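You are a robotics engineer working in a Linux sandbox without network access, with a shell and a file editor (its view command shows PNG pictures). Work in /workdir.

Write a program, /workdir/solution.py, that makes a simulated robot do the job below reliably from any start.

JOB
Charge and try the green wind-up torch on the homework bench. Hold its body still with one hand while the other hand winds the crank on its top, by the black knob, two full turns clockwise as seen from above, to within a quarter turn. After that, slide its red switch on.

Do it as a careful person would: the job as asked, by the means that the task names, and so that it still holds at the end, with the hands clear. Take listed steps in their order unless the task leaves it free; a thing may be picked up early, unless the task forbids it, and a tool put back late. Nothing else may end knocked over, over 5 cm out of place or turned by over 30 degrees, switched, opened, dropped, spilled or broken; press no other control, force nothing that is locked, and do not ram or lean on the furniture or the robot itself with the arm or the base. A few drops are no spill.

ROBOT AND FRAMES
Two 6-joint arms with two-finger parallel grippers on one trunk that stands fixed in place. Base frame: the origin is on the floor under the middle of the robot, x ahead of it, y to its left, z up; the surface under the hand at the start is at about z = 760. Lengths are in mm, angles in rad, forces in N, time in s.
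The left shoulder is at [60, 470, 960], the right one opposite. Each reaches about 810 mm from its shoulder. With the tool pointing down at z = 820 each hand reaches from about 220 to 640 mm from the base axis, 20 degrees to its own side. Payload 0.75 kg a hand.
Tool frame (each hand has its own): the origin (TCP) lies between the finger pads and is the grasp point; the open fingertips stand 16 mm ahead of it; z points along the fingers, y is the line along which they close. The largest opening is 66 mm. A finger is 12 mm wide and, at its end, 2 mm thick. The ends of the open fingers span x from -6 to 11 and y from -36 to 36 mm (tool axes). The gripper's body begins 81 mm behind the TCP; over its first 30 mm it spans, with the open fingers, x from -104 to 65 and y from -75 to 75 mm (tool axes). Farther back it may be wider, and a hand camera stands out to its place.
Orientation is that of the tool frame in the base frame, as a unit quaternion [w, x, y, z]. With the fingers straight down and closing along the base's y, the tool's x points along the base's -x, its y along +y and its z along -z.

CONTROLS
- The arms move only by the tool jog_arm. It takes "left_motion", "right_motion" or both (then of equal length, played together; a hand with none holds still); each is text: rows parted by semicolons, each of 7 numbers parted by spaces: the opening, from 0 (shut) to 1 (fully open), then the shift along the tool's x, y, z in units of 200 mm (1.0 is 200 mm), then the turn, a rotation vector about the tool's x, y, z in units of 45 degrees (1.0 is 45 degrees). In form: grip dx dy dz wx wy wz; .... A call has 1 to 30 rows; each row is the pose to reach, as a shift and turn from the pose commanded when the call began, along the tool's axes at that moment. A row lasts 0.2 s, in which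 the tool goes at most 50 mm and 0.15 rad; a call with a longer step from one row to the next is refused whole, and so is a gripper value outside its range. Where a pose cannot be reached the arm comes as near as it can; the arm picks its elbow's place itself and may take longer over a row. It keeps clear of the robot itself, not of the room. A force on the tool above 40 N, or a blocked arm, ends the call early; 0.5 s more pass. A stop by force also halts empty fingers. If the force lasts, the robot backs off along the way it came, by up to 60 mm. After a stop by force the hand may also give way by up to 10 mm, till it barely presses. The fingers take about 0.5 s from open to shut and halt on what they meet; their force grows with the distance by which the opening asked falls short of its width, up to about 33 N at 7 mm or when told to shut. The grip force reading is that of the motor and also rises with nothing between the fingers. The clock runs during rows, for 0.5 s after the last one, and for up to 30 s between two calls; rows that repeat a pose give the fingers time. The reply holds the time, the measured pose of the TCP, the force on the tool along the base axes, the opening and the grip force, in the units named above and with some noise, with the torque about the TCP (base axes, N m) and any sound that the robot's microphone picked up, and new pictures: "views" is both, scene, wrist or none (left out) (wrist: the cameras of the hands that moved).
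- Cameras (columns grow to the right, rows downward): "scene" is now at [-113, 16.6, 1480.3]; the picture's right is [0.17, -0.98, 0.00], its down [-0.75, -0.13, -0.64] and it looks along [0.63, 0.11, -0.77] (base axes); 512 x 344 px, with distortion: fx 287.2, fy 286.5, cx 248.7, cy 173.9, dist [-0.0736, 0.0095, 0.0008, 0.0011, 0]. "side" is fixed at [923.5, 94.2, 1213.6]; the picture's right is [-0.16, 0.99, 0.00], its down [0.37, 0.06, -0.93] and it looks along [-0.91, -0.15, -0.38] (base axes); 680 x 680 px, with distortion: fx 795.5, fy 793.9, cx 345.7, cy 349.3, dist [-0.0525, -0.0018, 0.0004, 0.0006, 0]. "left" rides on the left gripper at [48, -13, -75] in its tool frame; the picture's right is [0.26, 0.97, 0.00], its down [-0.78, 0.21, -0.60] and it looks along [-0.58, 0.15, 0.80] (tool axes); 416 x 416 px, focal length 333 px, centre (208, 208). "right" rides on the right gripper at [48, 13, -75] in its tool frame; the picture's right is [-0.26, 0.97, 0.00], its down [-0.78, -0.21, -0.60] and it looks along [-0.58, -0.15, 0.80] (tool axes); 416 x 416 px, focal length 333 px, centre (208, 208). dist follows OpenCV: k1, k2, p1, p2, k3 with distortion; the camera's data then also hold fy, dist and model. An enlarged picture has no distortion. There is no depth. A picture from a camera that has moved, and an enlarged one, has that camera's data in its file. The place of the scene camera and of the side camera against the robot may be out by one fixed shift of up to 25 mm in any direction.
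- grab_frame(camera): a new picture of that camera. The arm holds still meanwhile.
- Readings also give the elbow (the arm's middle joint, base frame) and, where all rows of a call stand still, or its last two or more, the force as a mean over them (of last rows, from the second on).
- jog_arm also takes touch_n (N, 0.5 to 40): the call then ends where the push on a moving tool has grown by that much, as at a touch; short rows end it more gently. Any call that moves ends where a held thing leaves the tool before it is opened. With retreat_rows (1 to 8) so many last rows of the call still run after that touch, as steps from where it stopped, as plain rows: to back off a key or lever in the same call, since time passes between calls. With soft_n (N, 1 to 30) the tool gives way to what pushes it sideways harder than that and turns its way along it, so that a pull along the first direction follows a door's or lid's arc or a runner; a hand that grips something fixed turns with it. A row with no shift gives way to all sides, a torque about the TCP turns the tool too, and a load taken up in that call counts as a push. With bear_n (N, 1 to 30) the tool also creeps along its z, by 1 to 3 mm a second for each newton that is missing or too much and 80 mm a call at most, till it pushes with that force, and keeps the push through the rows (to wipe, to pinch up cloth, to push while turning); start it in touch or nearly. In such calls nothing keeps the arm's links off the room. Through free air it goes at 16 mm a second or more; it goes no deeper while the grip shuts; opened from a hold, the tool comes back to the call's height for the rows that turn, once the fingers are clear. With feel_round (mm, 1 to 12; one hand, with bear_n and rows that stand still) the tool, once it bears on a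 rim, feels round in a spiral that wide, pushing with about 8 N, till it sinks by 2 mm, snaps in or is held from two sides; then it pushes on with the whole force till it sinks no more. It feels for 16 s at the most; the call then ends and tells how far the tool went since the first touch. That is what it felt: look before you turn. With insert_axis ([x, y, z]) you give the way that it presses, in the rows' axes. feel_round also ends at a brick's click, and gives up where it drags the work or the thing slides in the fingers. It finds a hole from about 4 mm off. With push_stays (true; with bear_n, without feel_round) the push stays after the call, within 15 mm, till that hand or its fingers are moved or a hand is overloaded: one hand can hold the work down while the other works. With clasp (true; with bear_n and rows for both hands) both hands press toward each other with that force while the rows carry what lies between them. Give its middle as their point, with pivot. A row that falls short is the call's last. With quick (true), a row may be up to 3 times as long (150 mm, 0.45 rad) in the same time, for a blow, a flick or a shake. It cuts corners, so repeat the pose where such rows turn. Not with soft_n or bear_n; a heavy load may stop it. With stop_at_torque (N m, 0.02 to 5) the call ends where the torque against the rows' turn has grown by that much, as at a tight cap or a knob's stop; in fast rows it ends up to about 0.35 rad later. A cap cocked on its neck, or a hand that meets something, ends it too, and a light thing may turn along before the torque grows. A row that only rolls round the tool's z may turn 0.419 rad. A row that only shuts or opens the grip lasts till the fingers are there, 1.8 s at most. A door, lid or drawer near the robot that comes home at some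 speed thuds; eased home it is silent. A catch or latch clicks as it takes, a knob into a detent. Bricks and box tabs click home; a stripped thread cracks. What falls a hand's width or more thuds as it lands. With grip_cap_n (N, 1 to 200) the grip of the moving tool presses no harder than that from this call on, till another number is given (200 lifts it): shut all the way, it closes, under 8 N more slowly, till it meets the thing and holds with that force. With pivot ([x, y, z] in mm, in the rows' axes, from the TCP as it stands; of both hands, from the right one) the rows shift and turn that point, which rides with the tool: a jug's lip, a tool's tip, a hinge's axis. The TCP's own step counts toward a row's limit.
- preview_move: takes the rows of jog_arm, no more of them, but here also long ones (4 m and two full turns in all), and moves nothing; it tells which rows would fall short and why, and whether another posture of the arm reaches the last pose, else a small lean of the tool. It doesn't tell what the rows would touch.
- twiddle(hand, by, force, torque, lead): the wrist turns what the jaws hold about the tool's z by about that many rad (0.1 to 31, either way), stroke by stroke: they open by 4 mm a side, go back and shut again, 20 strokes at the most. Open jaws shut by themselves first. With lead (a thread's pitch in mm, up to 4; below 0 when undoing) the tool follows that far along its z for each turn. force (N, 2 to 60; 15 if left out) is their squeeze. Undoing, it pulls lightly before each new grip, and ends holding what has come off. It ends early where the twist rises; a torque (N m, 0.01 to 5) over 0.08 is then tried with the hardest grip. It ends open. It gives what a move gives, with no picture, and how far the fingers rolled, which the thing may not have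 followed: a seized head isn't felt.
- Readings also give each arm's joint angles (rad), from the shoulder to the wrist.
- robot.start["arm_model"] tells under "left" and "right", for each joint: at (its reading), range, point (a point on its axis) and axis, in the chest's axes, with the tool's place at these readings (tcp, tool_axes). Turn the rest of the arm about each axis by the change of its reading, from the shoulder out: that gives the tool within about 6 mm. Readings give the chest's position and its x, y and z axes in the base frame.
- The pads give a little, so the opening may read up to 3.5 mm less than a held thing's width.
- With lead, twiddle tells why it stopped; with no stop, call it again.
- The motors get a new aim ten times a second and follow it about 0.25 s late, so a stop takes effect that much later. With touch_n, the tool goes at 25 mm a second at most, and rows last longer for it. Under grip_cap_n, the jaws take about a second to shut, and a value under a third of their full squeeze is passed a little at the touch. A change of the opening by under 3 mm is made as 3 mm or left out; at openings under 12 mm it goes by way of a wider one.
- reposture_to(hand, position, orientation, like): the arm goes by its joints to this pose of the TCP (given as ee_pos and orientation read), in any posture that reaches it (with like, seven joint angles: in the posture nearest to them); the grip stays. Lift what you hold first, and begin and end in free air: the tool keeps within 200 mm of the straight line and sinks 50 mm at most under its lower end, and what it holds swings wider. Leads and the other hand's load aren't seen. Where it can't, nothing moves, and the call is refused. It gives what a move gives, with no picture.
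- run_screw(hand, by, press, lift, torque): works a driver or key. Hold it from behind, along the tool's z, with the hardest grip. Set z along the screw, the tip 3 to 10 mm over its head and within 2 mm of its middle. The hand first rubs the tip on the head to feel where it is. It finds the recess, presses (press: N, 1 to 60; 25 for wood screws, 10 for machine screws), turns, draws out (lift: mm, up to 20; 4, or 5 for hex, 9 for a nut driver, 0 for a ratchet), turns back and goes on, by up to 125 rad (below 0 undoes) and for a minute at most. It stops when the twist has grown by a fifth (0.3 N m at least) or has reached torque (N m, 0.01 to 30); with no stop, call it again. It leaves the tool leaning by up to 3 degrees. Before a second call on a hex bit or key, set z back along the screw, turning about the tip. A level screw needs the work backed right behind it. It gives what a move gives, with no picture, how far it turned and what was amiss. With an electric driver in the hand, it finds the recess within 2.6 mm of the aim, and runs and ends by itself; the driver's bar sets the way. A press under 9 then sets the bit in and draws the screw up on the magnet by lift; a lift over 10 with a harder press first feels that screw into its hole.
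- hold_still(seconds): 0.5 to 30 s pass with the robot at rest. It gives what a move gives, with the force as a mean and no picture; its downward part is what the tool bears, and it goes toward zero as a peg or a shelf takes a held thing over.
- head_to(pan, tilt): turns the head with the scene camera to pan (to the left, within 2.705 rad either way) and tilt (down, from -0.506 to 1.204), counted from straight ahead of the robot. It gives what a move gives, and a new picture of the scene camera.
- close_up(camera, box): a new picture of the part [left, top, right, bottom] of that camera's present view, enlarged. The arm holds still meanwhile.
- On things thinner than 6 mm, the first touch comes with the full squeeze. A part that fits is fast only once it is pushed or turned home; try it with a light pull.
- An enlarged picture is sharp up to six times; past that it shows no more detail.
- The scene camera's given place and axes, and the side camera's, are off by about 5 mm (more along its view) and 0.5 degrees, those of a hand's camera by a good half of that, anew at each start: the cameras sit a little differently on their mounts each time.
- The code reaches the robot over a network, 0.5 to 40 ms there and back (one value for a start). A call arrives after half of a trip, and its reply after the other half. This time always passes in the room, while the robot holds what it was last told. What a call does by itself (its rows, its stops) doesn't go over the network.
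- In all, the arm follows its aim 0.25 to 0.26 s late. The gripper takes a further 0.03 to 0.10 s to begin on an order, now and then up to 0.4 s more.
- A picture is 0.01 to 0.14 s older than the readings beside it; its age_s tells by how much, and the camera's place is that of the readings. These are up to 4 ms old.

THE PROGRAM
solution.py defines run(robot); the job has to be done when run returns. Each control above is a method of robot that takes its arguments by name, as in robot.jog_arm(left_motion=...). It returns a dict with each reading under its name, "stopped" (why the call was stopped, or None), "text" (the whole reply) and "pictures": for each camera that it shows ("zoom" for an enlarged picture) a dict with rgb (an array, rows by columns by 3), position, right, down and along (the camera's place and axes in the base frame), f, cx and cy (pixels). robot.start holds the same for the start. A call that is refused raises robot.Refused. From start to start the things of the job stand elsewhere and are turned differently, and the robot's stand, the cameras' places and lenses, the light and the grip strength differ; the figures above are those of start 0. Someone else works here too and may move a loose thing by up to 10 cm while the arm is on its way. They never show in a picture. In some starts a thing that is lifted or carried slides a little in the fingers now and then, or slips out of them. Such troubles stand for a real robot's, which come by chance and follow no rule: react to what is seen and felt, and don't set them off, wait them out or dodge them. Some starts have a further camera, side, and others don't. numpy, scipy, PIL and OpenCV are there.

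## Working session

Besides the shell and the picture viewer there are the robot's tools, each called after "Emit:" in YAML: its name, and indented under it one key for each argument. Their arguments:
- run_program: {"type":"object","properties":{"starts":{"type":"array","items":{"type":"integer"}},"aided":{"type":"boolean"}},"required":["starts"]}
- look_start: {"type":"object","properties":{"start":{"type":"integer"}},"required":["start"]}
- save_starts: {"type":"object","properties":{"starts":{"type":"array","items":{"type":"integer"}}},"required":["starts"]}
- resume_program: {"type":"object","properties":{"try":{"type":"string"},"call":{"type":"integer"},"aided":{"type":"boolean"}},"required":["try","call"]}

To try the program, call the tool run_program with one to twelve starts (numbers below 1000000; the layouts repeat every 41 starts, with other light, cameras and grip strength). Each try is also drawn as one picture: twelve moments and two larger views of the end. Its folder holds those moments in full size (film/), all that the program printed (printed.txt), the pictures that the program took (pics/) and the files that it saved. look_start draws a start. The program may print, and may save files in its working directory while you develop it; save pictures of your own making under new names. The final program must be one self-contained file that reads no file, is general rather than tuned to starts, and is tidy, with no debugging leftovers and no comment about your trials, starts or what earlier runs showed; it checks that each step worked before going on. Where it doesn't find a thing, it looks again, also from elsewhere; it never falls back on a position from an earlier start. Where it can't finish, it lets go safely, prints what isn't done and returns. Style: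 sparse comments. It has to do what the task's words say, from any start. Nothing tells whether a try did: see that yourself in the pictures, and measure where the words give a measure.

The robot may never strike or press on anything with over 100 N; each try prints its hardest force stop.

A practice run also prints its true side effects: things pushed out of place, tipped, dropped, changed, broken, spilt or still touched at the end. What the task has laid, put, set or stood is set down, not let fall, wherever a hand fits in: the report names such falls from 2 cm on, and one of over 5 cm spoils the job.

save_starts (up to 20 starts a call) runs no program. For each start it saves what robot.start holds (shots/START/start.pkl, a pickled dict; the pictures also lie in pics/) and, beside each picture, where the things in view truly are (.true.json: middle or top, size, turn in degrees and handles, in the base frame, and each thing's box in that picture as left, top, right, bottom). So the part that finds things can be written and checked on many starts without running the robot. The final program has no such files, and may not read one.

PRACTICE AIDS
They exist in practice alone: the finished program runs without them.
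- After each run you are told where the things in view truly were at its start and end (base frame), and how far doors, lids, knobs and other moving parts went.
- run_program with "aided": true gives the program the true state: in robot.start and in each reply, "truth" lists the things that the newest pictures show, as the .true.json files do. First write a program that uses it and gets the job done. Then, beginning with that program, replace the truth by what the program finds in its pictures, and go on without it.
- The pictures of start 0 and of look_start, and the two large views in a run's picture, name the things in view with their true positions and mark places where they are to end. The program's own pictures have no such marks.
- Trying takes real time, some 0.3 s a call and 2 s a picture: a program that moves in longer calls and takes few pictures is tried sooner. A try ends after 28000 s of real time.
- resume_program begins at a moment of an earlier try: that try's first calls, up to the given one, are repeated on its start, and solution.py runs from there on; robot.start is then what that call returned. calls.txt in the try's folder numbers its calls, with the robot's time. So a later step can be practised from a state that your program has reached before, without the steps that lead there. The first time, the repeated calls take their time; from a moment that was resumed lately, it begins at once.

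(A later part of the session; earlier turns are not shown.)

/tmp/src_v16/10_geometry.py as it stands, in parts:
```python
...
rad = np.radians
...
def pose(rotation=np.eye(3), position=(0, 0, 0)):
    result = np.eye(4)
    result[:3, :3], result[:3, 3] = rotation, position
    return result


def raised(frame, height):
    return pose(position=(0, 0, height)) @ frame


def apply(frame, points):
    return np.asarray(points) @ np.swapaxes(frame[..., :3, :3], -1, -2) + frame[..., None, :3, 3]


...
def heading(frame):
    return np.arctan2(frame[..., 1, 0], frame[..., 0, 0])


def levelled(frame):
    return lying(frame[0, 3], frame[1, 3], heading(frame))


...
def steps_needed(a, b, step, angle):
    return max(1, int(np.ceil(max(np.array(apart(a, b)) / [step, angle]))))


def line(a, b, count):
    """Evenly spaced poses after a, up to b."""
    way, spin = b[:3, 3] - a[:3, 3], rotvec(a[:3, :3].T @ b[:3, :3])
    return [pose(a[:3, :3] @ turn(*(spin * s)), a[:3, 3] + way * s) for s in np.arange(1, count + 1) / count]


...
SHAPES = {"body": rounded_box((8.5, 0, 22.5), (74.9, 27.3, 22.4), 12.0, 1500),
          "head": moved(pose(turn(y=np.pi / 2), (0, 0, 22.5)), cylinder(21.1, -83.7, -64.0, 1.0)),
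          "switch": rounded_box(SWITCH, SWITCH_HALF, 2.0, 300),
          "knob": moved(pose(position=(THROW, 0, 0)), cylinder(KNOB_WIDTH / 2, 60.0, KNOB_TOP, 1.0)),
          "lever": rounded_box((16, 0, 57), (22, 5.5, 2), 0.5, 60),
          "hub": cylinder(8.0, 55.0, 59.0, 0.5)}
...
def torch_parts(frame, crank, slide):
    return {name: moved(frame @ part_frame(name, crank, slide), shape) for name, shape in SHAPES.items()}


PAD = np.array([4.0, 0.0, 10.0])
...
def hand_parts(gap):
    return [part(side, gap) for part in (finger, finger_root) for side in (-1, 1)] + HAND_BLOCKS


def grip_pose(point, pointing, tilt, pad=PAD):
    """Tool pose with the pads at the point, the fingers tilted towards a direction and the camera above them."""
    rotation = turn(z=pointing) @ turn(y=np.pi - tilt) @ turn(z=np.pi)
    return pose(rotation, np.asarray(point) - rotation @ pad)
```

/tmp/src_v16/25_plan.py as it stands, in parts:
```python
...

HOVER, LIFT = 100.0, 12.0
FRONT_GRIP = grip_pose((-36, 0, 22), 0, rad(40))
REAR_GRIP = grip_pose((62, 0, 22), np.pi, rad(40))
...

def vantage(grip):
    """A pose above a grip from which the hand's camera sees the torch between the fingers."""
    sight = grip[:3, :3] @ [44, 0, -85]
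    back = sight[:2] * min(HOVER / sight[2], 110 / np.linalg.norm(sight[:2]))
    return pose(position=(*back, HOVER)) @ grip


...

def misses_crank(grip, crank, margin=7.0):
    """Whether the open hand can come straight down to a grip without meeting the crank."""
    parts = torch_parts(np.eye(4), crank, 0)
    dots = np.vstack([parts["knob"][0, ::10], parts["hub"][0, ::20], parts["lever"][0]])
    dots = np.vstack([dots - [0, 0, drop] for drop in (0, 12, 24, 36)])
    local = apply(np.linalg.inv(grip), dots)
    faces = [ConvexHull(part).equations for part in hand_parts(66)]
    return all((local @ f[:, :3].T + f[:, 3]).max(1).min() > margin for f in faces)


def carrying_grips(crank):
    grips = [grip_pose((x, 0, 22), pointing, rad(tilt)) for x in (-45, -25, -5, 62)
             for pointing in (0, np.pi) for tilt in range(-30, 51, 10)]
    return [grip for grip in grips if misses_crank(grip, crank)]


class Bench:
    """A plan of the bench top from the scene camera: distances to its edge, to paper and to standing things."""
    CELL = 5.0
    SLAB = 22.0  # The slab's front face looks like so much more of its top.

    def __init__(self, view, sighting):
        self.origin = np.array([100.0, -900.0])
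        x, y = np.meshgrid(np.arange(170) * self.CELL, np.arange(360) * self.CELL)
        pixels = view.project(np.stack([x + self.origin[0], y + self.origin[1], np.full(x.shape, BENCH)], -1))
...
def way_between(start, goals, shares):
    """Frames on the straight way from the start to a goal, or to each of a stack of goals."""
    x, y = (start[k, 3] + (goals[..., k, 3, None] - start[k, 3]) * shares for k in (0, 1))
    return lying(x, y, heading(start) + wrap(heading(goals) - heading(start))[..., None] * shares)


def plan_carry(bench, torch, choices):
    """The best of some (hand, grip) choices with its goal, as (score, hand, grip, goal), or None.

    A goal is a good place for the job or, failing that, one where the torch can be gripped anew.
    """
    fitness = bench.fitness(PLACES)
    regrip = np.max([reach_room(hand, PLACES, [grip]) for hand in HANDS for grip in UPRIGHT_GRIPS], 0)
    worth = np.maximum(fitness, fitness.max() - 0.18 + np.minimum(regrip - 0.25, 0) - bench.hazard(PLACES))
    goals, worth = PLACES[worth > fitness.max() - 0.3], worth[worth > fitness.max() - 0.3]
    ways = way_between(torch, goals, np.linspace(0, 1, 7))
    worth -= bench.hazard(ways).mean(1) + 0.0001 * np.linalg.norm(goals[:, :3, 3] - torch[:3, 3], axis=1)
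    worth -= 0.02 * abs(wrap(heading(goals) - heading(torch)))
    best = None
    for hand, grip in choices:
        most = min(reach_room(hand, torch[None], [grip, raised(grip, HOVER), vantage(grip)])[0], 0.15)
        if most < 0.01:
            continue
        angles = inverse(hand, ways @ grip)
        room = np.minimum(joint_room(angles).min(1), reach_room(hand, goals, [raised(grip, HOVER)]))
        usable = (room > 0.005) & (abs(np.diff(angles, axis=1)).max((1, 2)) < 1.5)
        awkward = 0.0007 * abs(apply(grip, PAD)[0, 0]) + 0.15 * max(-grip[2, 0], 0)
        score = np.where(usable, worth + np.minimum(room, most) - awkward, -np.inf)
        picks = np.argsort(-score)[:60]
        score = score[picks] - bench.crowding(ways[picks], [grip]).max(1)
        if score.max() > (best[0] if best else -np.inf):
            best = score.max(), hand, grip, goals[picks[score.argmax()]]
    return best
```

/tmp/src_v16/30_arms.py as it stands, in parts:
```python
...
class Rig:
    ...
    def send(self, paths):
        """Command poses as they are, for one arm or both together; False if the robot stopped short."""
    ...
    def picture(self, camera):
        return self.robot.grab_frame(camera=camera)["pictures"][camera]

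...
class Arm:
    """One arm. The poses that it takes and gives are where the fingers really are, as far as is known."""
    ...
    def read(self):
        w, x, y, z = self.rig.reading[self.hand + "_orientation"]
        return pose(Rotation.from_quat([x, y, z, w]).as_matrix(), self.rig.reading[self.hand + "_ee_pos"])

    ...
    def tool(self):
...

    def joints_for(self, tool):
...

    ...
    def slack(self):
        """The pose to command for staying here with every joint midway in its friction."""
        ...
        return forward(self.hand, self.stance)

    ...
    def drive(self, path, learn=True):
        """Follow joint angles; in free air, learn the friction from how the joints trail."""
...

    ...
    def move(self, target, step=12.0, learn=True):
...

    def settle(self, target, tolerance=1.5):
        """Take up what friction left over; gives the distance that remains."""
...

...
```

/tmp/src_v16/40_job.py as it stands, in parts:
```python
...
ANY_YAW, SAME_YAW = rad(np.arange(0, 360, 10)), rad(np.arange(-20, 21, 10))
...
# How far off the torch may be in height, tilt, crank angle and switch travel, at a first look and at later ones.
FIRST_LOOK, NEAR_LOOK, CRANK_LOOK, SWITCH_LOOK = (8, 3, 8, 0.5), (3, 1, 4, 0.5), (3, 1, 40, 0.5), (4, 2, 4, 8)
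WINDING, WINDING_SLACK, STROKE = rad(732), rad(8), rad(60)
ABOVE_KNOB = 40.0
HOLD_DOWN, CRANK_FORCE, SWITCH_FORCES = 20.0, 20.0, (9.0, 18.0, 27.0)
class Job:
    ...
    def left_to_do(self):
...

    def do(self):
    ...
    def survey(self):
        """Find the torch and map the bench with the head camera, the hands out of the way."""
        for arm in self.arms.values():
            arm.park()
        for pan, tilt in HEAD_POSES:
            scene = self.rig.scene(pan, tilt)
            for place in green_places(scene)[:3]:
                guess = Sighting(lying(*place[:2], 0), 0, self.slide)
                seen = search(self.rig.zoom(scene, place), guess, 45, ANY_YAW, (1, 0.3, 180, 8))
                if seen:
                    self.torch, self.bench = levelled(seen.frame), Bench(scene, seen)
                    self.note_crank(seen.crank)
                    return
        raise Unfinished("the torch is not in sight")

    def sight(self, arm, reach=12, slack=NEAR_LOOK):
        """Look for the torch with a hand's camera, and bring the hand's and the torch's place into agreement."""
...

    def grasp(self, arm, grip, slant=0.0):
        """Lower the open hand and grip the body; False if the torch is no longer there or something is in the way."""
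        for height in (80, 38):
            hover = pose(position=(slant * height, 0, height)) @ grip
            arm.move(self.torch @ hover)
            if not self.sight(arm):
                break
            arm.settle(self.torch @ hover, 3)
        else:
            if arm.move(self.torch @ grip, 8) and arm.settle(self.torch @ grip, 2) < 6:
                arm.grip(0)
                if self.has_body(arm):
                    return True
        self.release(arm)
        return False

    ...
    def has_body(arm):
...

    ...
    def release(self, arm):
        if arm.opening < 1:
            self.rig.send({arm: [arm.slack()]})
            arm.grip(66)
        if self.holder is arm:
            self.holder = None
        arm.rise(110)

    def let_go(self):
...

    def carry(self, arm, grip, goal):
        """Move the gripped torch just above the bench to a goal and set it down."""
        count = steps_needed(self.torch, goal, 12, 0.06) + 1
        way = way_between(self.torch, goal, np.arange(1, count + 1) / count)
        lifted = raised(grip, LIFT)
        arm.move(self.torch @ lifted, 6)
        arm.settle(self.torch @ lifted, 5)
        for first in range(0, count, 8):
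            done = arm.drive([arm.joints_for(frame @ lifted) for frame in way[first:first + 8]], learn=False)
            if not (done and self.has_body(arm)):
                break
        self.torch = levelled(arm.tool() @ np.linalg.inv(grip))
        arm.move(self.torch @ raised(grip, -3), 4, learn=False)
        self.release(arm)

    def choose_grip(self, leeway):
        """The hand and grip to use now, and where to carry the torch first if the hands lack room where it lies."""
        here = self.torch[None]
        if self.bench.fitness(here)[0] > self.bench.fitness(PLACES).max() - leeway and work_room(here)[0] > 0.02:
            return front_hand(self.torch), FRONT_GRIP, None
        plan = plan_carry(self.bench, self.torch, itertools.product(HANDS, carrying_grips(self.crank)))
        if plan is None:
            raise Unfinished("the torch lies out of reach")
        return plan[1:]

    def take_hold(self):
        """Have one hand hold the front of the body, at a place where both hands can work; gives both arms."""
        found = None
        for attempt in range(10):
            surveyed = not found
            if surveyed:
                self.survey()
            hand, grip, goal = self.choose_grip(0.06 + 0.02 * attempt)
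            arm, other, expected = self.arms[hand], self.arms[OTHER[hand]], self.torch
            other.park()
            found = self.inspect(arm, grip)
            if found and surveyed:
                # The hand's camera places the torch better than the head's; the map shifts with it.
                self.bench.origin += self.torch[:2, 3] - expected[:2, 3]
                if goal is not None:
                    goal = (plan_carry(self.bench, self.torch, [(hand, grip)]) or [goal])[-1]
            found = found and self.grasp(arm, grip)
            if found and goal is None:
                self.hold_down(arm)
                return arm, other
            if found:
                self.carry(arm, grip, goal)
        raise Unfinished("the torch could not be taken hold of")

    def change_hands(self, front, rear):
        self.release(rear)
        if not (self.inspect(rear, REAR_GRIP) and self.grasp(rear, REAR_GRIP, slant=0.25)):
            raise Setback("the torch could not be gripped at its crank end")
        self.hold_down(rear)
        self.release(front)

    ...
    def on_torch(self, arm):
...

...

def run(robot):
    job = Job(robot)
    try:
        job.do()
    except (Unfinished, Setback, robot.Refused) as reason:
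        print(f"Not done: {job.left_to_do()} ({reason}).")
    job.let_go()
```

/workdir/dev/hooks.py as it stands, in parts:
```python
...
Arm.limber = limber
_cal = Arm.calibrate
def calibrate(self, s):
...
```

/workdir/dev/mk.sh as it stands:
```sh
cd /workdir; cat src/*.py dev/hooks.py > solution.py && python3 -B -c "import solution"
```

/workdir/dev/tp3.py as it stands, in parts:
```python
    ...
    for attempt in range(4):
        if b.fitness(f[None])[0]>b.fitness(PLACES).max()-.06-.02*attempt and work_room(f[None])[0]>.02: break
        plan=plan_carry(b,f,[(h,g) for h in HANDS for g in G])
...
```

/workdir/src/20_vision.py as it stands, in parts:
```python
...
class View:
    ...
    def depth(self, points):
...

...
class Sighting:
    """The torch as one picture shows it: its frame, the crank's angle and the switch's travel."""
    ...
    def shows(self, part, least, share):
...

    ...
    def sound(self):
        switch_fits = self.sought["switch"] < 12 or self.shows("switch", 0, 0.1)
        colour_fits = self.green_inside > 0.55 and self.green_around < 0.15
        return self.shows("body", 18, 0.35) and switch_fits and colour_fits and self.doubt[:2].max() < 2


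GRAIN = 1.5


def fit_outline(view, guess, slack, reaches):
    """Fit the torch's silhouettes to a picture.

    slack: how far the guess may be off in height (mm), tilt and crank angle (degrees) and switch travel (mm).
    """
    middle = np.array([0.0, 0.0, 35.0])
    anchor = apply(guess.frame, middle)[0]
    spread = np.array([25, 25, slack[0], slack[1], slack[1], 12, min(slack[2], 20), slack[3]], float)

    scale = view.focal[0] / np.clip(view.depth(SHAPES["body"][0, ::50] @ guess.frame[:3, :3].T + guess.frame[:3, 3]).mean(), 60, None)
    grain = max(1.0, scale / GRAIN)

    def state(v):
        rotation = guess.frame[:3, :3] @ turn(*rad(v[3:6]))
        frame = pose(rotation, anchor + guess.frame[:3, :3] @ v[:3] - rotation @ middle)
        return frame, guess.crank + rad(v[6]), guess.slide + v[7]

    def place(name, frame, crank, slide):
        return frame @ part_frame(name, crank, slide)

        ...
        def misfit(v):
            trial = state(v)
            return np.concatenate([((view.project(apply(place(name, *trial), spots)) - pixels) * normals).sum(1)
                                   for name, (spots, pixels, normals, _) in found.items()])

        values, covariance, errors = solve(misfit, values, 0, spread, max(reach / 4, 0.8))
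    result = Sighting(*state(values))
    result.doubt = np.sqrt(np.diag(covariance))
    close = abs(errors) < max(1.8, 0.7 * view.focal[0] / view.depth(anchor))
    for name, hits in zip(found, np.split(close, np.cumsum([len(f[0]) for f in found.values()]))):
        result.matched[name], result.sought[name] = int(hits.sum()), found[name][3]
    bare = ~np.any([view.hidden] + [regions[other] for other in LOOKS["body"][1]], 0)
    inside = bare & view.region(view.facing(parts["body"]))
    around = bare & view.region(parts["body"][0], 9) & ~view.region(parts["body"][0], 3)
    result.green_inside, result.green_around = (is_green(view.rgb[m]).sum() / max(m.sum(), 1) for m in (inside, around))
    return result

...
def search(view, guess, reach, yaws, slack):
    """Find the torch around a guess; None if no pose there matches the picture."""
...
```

```bash
cd /workdir && python3 - <<'E'
p='src/20_vision.py'; s=open(p).read()
s=s.replace('''        switch_fits = self.sought["switch"] < 12 or self.shows("switch", 0, 0.1)
''','')
s=s.replace('return self.shows("body", 18, 0.35) and switch_fits and colour_fits','return self.shows("body", 18, 0.45) and colour_fits')
s=s.replace('GRAIN = 1.5\n\n\n','')
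s=s.replace('''    scale = view.focal[0] / np.clip(view.depth(SHAPES["body"][0, ::50] @ guess.frame[:3, :3].T + guess.frame[:3, 3]).mean(), 60, None)
    grain = max(1.0, scale / GRAIN)
''','''    pixels_per_mm = view.focal[0] / max(view.depth(apply(guess.frame, (8.5, 0, 22.5))[0]), 60)
    grain = max(1.0, pixels_per_mm / 1.5)
''')
s=s.replace('''float)

    pixels_per_mm''','''float)
    pixels_per_mm''')
s=s.replace("close = abs(errors) < max(1.8, 0.7 * view.focal[0] / view.depth(anchor))","close = abs(errors) < max(1.8, 0.7 * pixels_per_mm)")
open(p,'w').write(s)

p='src/25_plan.py'; s=open(p).read()
s=s.replace("HOVER, LIFT = 100.0, 12.0","HOVER = 100.0")
s=s.replace("for x in (-45, -25, -5, 62)","for x in (-45, -30, -15, 0, 62)")
s=s.replace("awkward = 0.0007 * abs(apply(grip, PAD)[0, 0]) + 0.15","awkward = 0.00006 * (apply(grip, PAD)[0, 0] - 5) ** 2 + 0.15")
open(p,'w').write(s)

p='src/40_job.py'; s=open(p).read()
s=s.replace('''                if seen:
                    self.torch, self.bench''','''                if seen and seen.shows("switch", 3, 0.2):
                    self.torch, self.bench''')
s=s.replace('''ABOVE_KNOB = 40.0''','''ABOVE_KNOB, TRIAL_LIFT, CARRY_LIFT = 40.0, 30.0, 18.0''')
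s=s.replace('''FIRST_LOOK, NEAR_LOOK, CRANK_LOOK, SWITCH_LOOK = (8, 3, 8, 0.5), (3, 1, 4, 0.5), (3, 1, 40, 0.5), (4, 2, 4, 8)''','''FIRST_LOOK, NEAR_LOOK, HELD_LOOK = (8, 3, 8, 0.5), (3, 1, 4, 0.5), (10, 3, 4, 0.5)
CRANK_LOOK, SWITCH_LOOK = (3, 1, 40, 0.5), (4, 2, 4, 8)''')
a=s.index("    def carry(self"); b=s.index("    def choose_grip")
s=s[:a]+'''    def sinking(self, arm, grip):
        """How far the torch has sunk in the fingers at the grip and at its two ends, if the picture shows that."""
        expected = arm.tool() @ np.linalg.inv(grip)
        view = self.rig.view(self.rig.picture(arm.hand), arm.hand)
        seen = search(view, Sighting(expected, self.crank, self.slide), 20, SAME_YAW, HELD_LOOK)
        spots = [apply(grip, PAD)[0], (-75, 0, 0), (75, 0, 0)]
        return (apply(expected, spots) - apply(seen.frame if seen else expected, spots))[:, 2]

    def carry(self, arm, goal):
        """Lift the gripped torch, move it low over the bench to a goal and set it down; sooner if it slides."""
        self.sight(arm)
        grip = self.on_torch(arm)
        count = steps_needed(self.torch, goal, 12, 0.06) + 1
        way = way_between(self.torch, goal, np.arange(1, count + 1) / count)
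        arm.move(self.torch @ raised(grip, TRIAL_LIFT), 8, learn=False)
        arm.settle(self.torch @ raised(grip, TRIAL_LIFT), 4)
        sunk = self.sinking(arm, grip)
        for leg in np.array_split(way, 1 + count // 10):
            if sunk.max() > 9 or not self.has_body(arm):
                break
            done = arm.drive([arm.joints_for(frame @ raised(grip, CARRY_LIFT)) for frame in leg], learn=False)
            sunk = self.sinking(arm, grip)
            if not done:
                break
        self.torch = levelled(arm.tool() @ np.linalg.inv(grip))
        if self.has_body(arm):
            arm.move(self.torch @ raised(grip, max(sunk[0], 0) - 4), 5, learn=False)
        self.release(arm)

'''+s[b:]
s=s.replace("self.carry(arm, grip, goal)","self.carry(arm, goal)")
s=s.replace("self.choose_grip(0.06 + 0.02 * attempt)","self.choose_grip(0.07 + 0.02 * attempt)")
a=s.index("def run(robot)")
s=s[:a]+'''def run(robot):
    job = Job(robot)
    try:
        job.do()
    except (Unfinished, Setback, robot.Refused) as reason:
        print(f"Not done: {job.left_to_do()} ({reason}).")
    try:
        job.let_go()
    except robot.Refused as reason:
        print(f"Not done: the hands are not clear ({reason}).")
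'''
open(p,'w').write(s)

p='dev/hooks.py'; s=open(p).read()
s=s.replace("_cal = Arm.calibrate","""_sinking = Job.sinking
def sinking(self, arm, grip):
    r = _sinking(self, arm, grip); print('    SUNK', r); return r
Job.sinking = sinking
_cal = Arm.calibrate""")
open(p,'w').write(s)
E
sed -i 's/max()-.06-.02/max()-.07-.02/' dev/tp3.py; sh dev/mk.sh; python3 -B dev/tp3.py | cut -c1-210
```

```text
46
 0 [385. -29.] -164 best 0.24 | r x-15 t0 q3 0.94 ->[410. -60.] -90 | fit 0.24 room 0.26 [40, 50, 50, 50, 50, 50, 50, 40] q3 1.16 room 0.18 front q3 1.20
 1 [436.  60.]   78 best 0.24 | | fit 0.21 room 0.21 [50, 60, 60, 60, 60, 50, 50] q3 1.04 room 0.20 front q3 1.16
 2 [525. -38.] -114 best 0.24 | r x62 t20 q3 1.33 ->[455.   0.] -100 | fit 0.24 room 0.24 [40, 40, 40, 40, 40, 40, 40, 40, 40, 40] q3 1.03 room 0.18 front q3 1.15
 3 [393. -39.]  150 best 0.24 | r x0 t10 q3 1.04 ->[395. -20.] 90 | fit 0.24 room 0.28 [50, 50, 40, 40, 40, 40, 40, 50, 40] q3 0.98 room 0.17 front q3 1.57
 4 [426.  59.] -136 best 0.24 | l x0 t20 q3 1.04 ->[455.  40.] -100 | fit 0.24 room 0.24 [40, 40, 40, 30, 30, 30, 30, 40, 40, 40, 40] q3 1.00 room 0.18 front q3 1.31
 5 [ 379. -461.]  -40 best -0.06 | r x0 t10 q3 2.33 ->[ 470. -180.] -45 r x0 t10 q3 1.41 ->[ 470. -180.] -45 r x0 t10 q3 1.41 ->[ 470. -180.] -45 r x0 t10 q3 1.41 ->[ 470. -180.] -45 | fit -0.14 room -0.14 [50,
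 6 [454. -70.]  -46 best 0.24 | r x0 t10 q3 0.94 ->[425. -80.] -80 | fit 0.22 room 0.22 [60, 60, 60, 60, 60, 60, 60] q3 1.01 room 0.18 front q3 1.11
 7 [405.  78.]  150 best 0.24 | l x0 t10 q3 0.97 ->[455.  40.] -100 | fit 0.24 room 0.24 [40, 40, 40, 30, 30, 30, 30, 40, 40, 40, 40] q3 1.00 room 0.18 front q3 1.31
 8 [537. -41.] -120 best 0.24 | r x62 t20 q3 1.32 ->[470.  20.] -100 | fit 0.24 room 0.24 [40, 50, 40, 30, 30, 30, 40, 40, 40, 40] q3 0.98 room 0.16 front q3 1.15
 9 [536.  18.]  -90 best 0.24 | l x-15 t40 q3 0.96 ->[470.  20.] -100 | fit 0.24 room 0.24 [40, 50, 40, 30, 30, 30, 40, 40, 40, 40] q3 0.98 room 0.16 front q3 1.15
10 [431. 159.]   29 best 0.24 | l x0 t-10 q3 1.54 ->[455.  60.] -100 | fit 0.21 room 0.21 [50, 30, 30, 30, 30, 30, 30, 30, 40, 40, 40] q3 0.96 room 0.16 front q3 1.38
11 [ 427. -112.]   -2 best 0.24 | r x-15 t0 q3 1.36 ->[410. -60.] -90 | fit 0.24 room 0.26 [40, 50, 50, 50, 50, 50, 50, 40] q3 1.16 room 0.18 front q3 1.20
12 [350.  23.]   90 best 0.24 | | fit 0.23 room 0.23 [40, 40, 40, 40, 40, 40, 40, 40, 40, 40] q3 1.34 room 0.18 front q3 1.56
13 [372. 129.]  164 best 0.24 | l x0 t10 q3 1.41 ->[380.  80.] 90 | fit 0.24 room 0.26 [50, 50, 40, 40, 40, 50, 50, 50] q3 1.40 room 0.18 front q3 1.19
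14 [383. -64.]  146 best 0.24 | r x0 t10 q3 1.25 ->[380. -60.] 90 | fit 0.24 room 0.27 [30, 40, 50, 40, 40, 40, 40, 40, 40, 30] q3 0.97 room 0.17 front q3 1.76
15 [490.  69.] -107 best 0.24 | l x0 t30 q3 1.05 ->[455.  40.] -100 | fit 0.24 room 0.24 [40, 40, 40, 30, 30, 30, 30, 40, 40, 40, 40] q3 1.00 room 0.18 front q3 1.31
16 [513. -25.]  -36 best 0.24 | l x-15 t-30 q3 1.00 ->[470.  20.] -100 | fit 0.24 room 0.24 [40, 50, 40, 30, 30, 30, 40, 40, 40, 40] q3 0.98 room 0.16 front q3 1.15
17 [455. -44.]   27 best 0.24 | r x0 t-10 q3 1.05 ->[425. -40.] 90 | fit 0.24 room 0.26 [40, 40, 50, 50, 40, 50, 40, 40, 40] q3 0.97 room 0.17 front q3 1.52
18 [466. 100.]  152 best 0.24 | l x-15 t0 q3 0.90 ->[410.  60.] 90 | fit 0.24 room 0.24 [50, 50, 50, 40, 50, 50, 50, 50] q3 1.16 room 0.17 front q3 1.16
19 [362. -27.]  115 best 0.24 | r x0 t10 q3 1.29 ->[380. -20.] 90 | fit 0.24 room 0.26 [50, 50, 40, 40, 40, 40, 40, 50, 50] q3 0.98 room 0.17 front q3 1.62
20 [425. -83.]  -73 best 0.24 | l x0 t40 q3 1.19 ->[455. -40.] -80 | fit 0.24 room 0.25 [60, 60, 50, 40, 50, 50, 60] q3 0.97 room 0.17 front q3 1.18
21 [454.   9.]  -48 best 0.24 | l x0 t-20 q3 1.15 ->[440.  20.] -90 | fit 0.24 room 0.26 [50, 50, 40, 40, 40, 40, 50, 50, 50] q3 0.98 room 0.17 front q3 1.42
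22 [453. 130.] -126 best 0.19 | l x0 t40 q3 1.23 ->[455.  40.] -100 | fit 0.19 room 0.24 [40, 40, 40, 30, 30, 30, 30, 40, 40, 40, 40] q3 1.00 room 0.18 front q3 1.31
23 [508. -29.] -102 best 0.12 | r x62 t20 q3 1.28 ->[485. -40.] -80 | fit 0.12 room 0.18 [60, 50, 40, 30, 30, 40, 50, 50, 60] q3 0.97 room 0.17 front q3 1.02
24 [337. 132.]   54 best 0.20 | l x0 t10 q3 1.66 ->[380. 120.] 80 | fit 0.18 room 0.18 [60, 60, 60, 60, 60, 60, 60] q3 1.34 room 0.18 front q3 1.03
25 [454.  41.]  -42 best 0.24 | l x0 t-10 q3 1.05 ->[425.  40.] -90 | fit 0.24 room 0.26 [50, 50, 40, 40, 30, 40, 50, 40, 50] q3 0.97 room 0.17 front q3 1.55
26 [390.  18.] -111 best 0.24 | l x0 t30 q3 1.33 ->[455.  20.] -100 | fit 0.24 room 0.25 [40, 50, 40, 30, 30, 30, 40, 40, 40, 40] q3 0.99 room 0.17 front q3 1.24
27 [499. 227.]  -57 best 0.24 | l x0 t40 q3 1.95 ->[425. -20.] -90 | fit 0.24 room 0.31 [50, 50, 50, 50, 50, 50, 40, 40] q3 0.99 room 0.17 front q3 1.32
28 [431.  80.]  -92 best 0.24 | | fit 0.17 room 0.17 [50, 30, 20, 20, 20, 20, 20, 30, 30, 30, 40, 50, 50] q3 0.96 room 0.16 front q3 1.63
29 [488. 254.]  -32 best 0.22 | l x-15 t0 q3 1.56 ->[395.  80.] -90 | fit 0.21 room 0.24 [50, 40, 40, 30, 30, 30, 40, 40, 40, 40] q3 1.00 room 0.17 front q3 1.79
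30 [388.  -7.] -134 best 0.24 | l x0 t40 q3 0.91 ->[395.   0.] -90 | fit 0.24 room 0.29 [40, 50, 50, 50, 50, 40, 40, 40, 40] q3 0.99 room 0.17 front q3 1.52
31 [525. -27.]  -14 best 0.24 | l x0 t50 q3 1.04 ->[455. 120.] -14 l x0 t-10 q3 1.40 ->[455.  60.] -100 | fit 0.21 room 0.21 [50, 30, 30, 30, 30, 30, 30, 30, 40, 40, 40] q3 0.96 room 0.16 front q3 1.38
32 [443. -64.]  -62 best 0.24 | l x0 t40 q3 1.27 ->[455. -40.] -80 | fit 0.24 room 0.25 [60, 60, 50, 40, 50, 50, 60] q3 0.97 room 0.17 front q3 1.18
33 [437. -50.] -149 best 0.24 | r x-45 t20 q3 1.17 ->[410. -60.] 90 | fit 0.22 room 0.25 [30, 40, 50, 50, 40, 40, 40, 30, 30, 30] q3 0.98 room 0.16 front q3 1.64
34 [387.  89.]  -22 best 0.24 | l x0 t10 q3 1.58 ->[380.  80.] 90 | fit 0.24 room 0.26 [50, 50, 40, 40, 40, 50, 50, 50] q3 1.40 room 0.18 front q3 1.19
35 [ 429. -107.]  176 best 0.24 | r x0 t10 q3 1.09 ->[425. -40.] 90 | fit 0.24 room 0.26 [40, 40, 50, 50, 40, 50, 40, 40, 40] q3 0.97 room 0.17 front q3 1.52
36 [437. 112.]   -4 best 0.24 | l x-15 t0 q3 1.32 ->[410.  60.] -90 | fit 0.24 room 0.25 [50, 40, 40, 30, 30, 40, 40, 40, 40, 50] q3 0.97 room 0.17 front q3 1.67
37 [392.  22.]   57 best 0.24 | r x-15 t-10 q3 1.09 ->[380.  20.] 90 | fit 0.24 room 0.27 [50, 50, 40, 40, 40, 40, 40, 50, 50] q3 1.18 room 0.18 front q3 1.47
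38 [406. -10.]  -92 best 0.24 | l x0 t30 q3 1.33 ->[470.  20.] -100 | fit 0.24 room 0.24 [40, 50, 40, 30, 30, 30, 40, 40, 40, 40] q3 0.98 room 0.16 front q3 1.15
39 [523. -66.]  180 best 0.24 | r x62 t-30 q3 1.38 ->[455.  40.] -100 | fit 0.24 room 0.24 [40, 40, 40, 30, 30, 30, 30, 40, 40, 40, 40] q3 1.00 room 0.18 front q3 1.31
40 [416. -43.]   96 best 0.24 | | fit 0.24 room 0.24 [40, 40, 50, 40, 40, 40, 40, 40, 40] q3 0.96 room 0.16 front q3 1.51
```

```bash
cd /workdir && python3 - <<'E'
p='src/25_plan.py'; s=open(p).read()
s=s.replace("HOVER = 100.0","HOVER, LOW_HOVER = 100.0, 38.0")
s=s.replace('''def vantage(grip):''','''def above(grip, height):
    """A pose over a grip on the body; at the crank end it lies back, behind the crank."""
    x = apply(grip, PAD)[0, 0]
    return pose(position=((74 - x) * (x > 30), 0, height)) @ grip


def vantage(grip):''')
a=s.index("def misses_crank"); b=s.index("class Bench")
s=s[:a]+'''def misses_crank(grip, crank, margin=7.0):
    """Whether the open hand can come down to a grip without meeting the crank."""
    parts = torch_parts(np.eye(4), crank, 0)
    dots = np.vstack([parts["knob"][0, ::10], parts["hub"][0, ::20], parts["lever"][0]])
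    way = [grip, above(grip, 2 * LOW_HOVER)] + line(grip, above(grip, LOW_HOVER), 4)
    local = apply(np.linalg.inv(way), dots).reshape(-1, 3)
    faces = [ConvexHull(part).equations for part in hand_parts(66)]
    return all((local @ f[:, :3].T + f[:, 3]).max(1).min() > margin for f in faces)


def carrying_grips(crank):
    grips = [grip_pose((x, 0, 22), pointing, rad(tilt)) for x in (-45, -30, -15, 0, 40, 46, 52, 60)
             for pointing in (0, np.pi) for tilt in range(-40, 51, 10)]
    return [grip for grip in grips if misses_crank(grip, crank)]


'''+s[b:]
s=s.replace("[grip, raised(grip, HOVER), vantage(grip)]","[grip, above(grip, HOVER), vantage(grip)]")
open(p,'w').write(s)

p='src/40_job.py'; s=open(p).read()
s=s.replace("def grasp(self, arm, grip, slant=0.0):","def grasp(self, arm, grip):")
s=s.replace('''        for height in (80, 38):
            hover = pose(position=(slant * height, 0, height)) @ grip
''','''        for hover in (above(grip, 80), above(grip, LOW_HOVER)):
''')
s=s.replace(", REAR_GRIP, slant=0.25)",", REAR_GRIP)")
s=s.replace('''        if arm.opening < 1:
            self.rig.send({arm: [arm.slack()]})
            arm.grip(66)
''','''        if arm.opening < 1:
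            on_body = self.has_body(arm)
            self.rig.send({arm: [arm.slack()]})
            arm.grip(66)
            if on_body:
                arm.move(self.torch @ above(self.on_torch(arm), LOW_HOVER), 8)
''')
s=s.replace("40.0, 30.0, 18.0","40.0, 33.0, 18.0")
s=s.replace('''        """How far the torch has sunk in the fingers at the grip and at its two ends, if the picture shows that."""''','''        """How far the lifted torch has sunk in the fingers, if the picture shows that."""''')
s=s.replace('''        spots = [apply(grip, PAD)[0], (-75, 0, 0), (75, 0, 0)]
        return (apply(expected, spots) - apply(seen.frame if seen else expected, spots))[:, 2]
''','''        return max(((expected - seen.frame) @ grip)[2, 3], 0) if seen else 0
''')
s=s.replace("if sunk.max() > 9 or","if sunk > 8 or").replace("max(sunk[0], 0) - 4","sunk - 4")
open(p,'w').write(s)
E
sh dev/mk.sh; python3 -B - <<'E'
import sys; sys.path.insert(0,'/workdir/dev')
from tv import *
for g in carrying_grips(rad(-90)):
    print('(%.0f p%.0f t%.0f)'%(apply(g,PAD)[0,0],np.degrees(heading(g)),np.degrees(np.arcsin(g[2,0]))),end=' ')
print([ (c,misses_crank(REAR_GRIP,rad(c))) for c in range(-130,-50,10)])
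E
python3 -B dev/tp3.py | cut -c1-150 | grep -v -E "x(0|-15) t-?[0-3]?0 "
```

```text
(-45 p0 t0) (-45 p0 t10) (-45 p0 t20) (-45 p0 t30) (-45 p0 t40) (-45 p0 t50) (-45 p-180 t-40) (-45 p-180 t-30) (-45 p-180 t-20) (-45 p-180 t-10) (-45 p180 t0) (-45 p-180 t10) (-45 p-180 t20) (-30 p0 t0) (-30 p0 t10) (-30 p0 t20) (-30 p0 t30) (-30 p0 t40) (-30 p0 t50) (-30 p-180 t-40) (-30 p-180 t-30) (-30 p-180 t-20) (-30 p-180 t-10) (-30 p180 t0) (-30 p-180 t10) (-15 p0 t0) (-15 p0 t10) (-15 p0 t20) (-15 p0 t30) (-15 p0 t40) (-15 p0 t50) (-15 p-180 t-40) (-15 p-180 t-30) (-15 p-180 t-20) (-15 p-180 t-10) (-15 p180 t0) (0 p0 t10) (0 p0 t20) (0 p0 t30) (0 p0 t40) (0 p0 t50) (0 p-180 t-40) (0 p-180 t-30) (0 p-180 t-20) (0 p-180 t-10) (40 p-180 t50) (46 p-180 t40) (46 p-180 t50) (52 p0 t-40) (52 p-180 t30) (52 p-180 t40) (52 p-180 t50) (60 p0 t-40) (60 p0 t-30) (60 p0 t-20) (60 p-180 t20) (60 p-180 t30) (60 p-180 t40) (60 p-180 t50) [(-130, True), (-120, True), (-110, True), (-100, True), (-90, True), (-80, True), (-70, True), (-60, False)]
59
 1 [436.  60.]   78 best 0.24 | | fit 0.21 room 0.21 [50, 60, 60, 60, 60, 50, 50] q3 1.04 room 0.20 front q3 1.16
 2 [525. -38.] -114 best 0.24 | r x40 t50 q3 1.63 ->[455.   0.] -100 | fit 0.24 room 0.24 [40, 40, 40, 40, 40, 40, 40, 40, 40, 40] q3 1.03 room 0.18 f
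 8 [537. -41.] -120 best 0.24 | r x40 t50 q3 1.64 ->[470.  20.] -100 | fit 0.24 room 0.24 [40, 50, 40, 30, 30, 30, 40, 40, 40, 40] q3 0.98 room 0.16 f
 9 [536.  18.]  -90 best 0.24 | l x-15 t40 q3 0.96 ->[470.  20.] -100 | fit 0.24 room 0.24 [40, 50, 40, 30, 30, 30, 40, 40, 40, 40] q3 0.98 room 0.16 
12 [350.  23.]   90 best 0.24 | | fit 0.23 room 0.23 [40, 40, 40, 40, 40, 40, 40, 40, 40, 40] q3 1.34 room 0.18 front q3 1.56
20 [425. -83.]  -73 best 0.24 | l x0 t40 q3 1.19 ->[455. -40.] -80 | fit 0.24 room 0.25 [60, 60, 50, 40, 50, 50, 60] q3 0.97 room 0.17 front q3 1.18
22 [453. 130.] -126 best 0.19 | l x0 t40 q3 1.23 ->[455.  40.] -100 | fit 0.19 room 0.24 [40, 40, 40, 30, 30, 30, 30, 40, 40, 40, 40] q3 1.00 room 0.1
23 [508. -29.] -102 best 0.12 | r x40 t50 q3 1.54 ->[485. -40.] -80 | fit 0.12 room 0.18 [60, 50, 40, 30, 30, 40, 50, 50, 60] q3 0.97 room 0.17 front 
27 [499. 227.]  -57 best 0.24 | l x0 t40 q3 1.95 ->[425. -20.] -90 | fit 0.24 room 0.31 [50, 50, 50, 50, 50, 50, 40, 40] q3 0.99 room 0.17 front q3 1.
28 [431.  80.]  -92 best 0.24 | | fit 0.17 room 0.17 [50, 30, 20, 20, 20, 20, 20, 30, 30, 30, 40, 50, 50] q3 0.96 room 0.16 front q3 1.63
30 [388.  -7.] -134 best 0.24 | l x0 t40 q3 0.91 ->[395.   0.] -90 | fit 0.24 room 0.29 [40, 50, 50, 50, 50, 40, 40, 40, 40] q3 0.99 room 0.17 front q
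31 [525. -27.]  -14 best 0.24 | l x0 t-40 q3 0.84 ->[455. -40.] -80 | fit 0.24 room 0.25 [60, 60, 50, 40, 50, 50, 60] q3 0.97 room 0.17 front q3 1.18
32 [443. -64.]  -62 best 0.24 | l x0 t40 q3 1.27 ->[455. -40.] -80 | fit 0.24 room 0.25 [60, 60, 50, 40, 50, 50, 60] q3 0.97 room 0.17 front q3 1.18
33 [437. -50.] -149 best 0.24 | r x60 t-20 q3 1.69 ->[440. -40.] -90 | fit 0.24 room 0.24 [50, 50, 60, 50, 50, 50, 50, 50] q3 0.96 room 0.17 front q3 
40 [416. -43.]   96 best 0.24 | | fit 0.24 room 0.24 [40, 40, 50, 40, 40, 40, 40, 40, 40] q3 0.96 room 0.16 front q3 1.51
```

```bash
cd /workdir && python3 - <<'E'
p='src/25_plan.py'; s=open(p).read()
s=s.replace("for tilt in range(-40, 51, 10)]","for tilt in (*range(-40, 41, 10), 45)]")
s=s.replace("(-45, -30, -15, 0, 40, 46, 52, 60)","(-42, -30, -15, 0, 43, 50, 60)")
s=s.replace("awkward = 0.00006 * (apply(grip, PAD)[0, 0] - 5) ** 2 + 0.15","awkward = 0.25 * ((apply(grip, PAD)[0, 0] - 5) / 50) ** 4 + 0.15")
open(p,'w').write(s)
E
sh dev/mk.sh; time python3 -B dev/tp3.py | cut -c1-150 | grep -v -E "x(0|-15) t-?[0-3]?0 "
```

```text
58
 1 [436.  60.]   78 best 0.24 | | fit 0.21 room 0.21 [50, 60, 60, 60, 60, 50, 50] q3 1.04 room 0.20 front q3 1.16
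 2 [525. -38.] -114 best 0.24 | r x43 t40 q3 1.54 ->[455.   0.] -100 | fit 0.24 room 0.24 [40, 40, 40, 40, 40, 40, 40, 40, 40, 40] q3 1.03 room 0.18 f
 8 [537. -41.] -120 best 0.24 | r x43 t40 q3 1.54 ->[470.  20.] -100 | fit 0.24 room 0.24 [40, 50, 40, 30, 30, 30, 40, 40, 40, 40] q3 0.98 room 0.16 f
 9 [536.  18.]  -90 best 0.24 | l x-15 t45 q3 1.01 ->[470.  20.] -100 | fit 0.24 room 0.24 [40, 50, 40, 30, 30, 30, 40, 40, 40, 40] q3 0.98 room 0.16 
12 [350.  23.]   90 best 0.24 | | fit 0.23 room 0.23 [40, 40, 40, 40, 40, 40, 40, 40, 40, 40] q3 1.34 room 0.18 front q3 1.56
20 [425. -83.]  -73 best 0.24 | l x0 t40 q3 1.19 ->[455. -40.] -80 | fit 0.24 room 0.25 [60, 60, 50, 40, 50, 50, 60] q3 0.97 room 0.17 front q3 1.18
22 [453. 130.] -126 best 0.19 | l x0 t40 q3 1.23 ->[455.  40.] -100 | fit 0.19 room 0.24 [40, 40, 40, 30, 30, 30, 30, 40, 40, 40, 40] q3 1.00 room 0.1
23 [508. -29.] -102 best 0.12 | r x43 t40 q3 1.46 ->[485. -40.] -80 | fit 0.12 room 0.18 [60, 50, 40, 30, 30, 40, 50, 50, 60] q3 0.97 room 0.17 front 
27 [499. 227.]  -57 best 0.24 | l x0 t40 q3 1.95 ->[425. -20.] -90 | fit 0.24 room 0.31 [50, 50, 50, 50, 50, 50, 40, 40] q3 0.99 room 0.17 front q3 1.
28 [431.  80.]  -92 best 0.24 | | fit 0.17 room 0.17 [50, 30, 20, 20, 20, 20, 20, 30, 30, 30, 40, 50, 50] q3 0.96 room 0.16 front q3 1.63
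30 [388.  -7.] -134 best 0.24 | l x0 t40 q3 0.91 ->[395.   0.] -90 | fit 0.24 room 0.29 [40, 50, 50, 50, 50, 40, 40, 40, 40] q3 0.99 room 0.17 front q
31 [525. -27.]  -14 best 0.24 | l x-15 t-40 q3 0.95 ->[455. -40.] -80 | fit 0.24 room 0.25 [60, 60, 50, 40, 50, 50, 60] q3 0.97 room 0.17 front q3 1.1
32 [443. -64.]  -62 best 0.24 | l x0 t40 q3 1.27 ->[455. -40.] -80 | fit 0.24 room 0.25 [60, 60, 50, 40, 50, 50, 60] q3 0.97 room 0.17 front q3 1.18
40 [416. -43.]   96 best 0.24 | | fit 0.24 room 0.24 [40, 40, 50, 40, 40, 40, 40, 40, 40] q3 0.96 room 0.16 front q3 1.51
real	0m44.190s
user	0m42.241s
sys	0m2.022s
```

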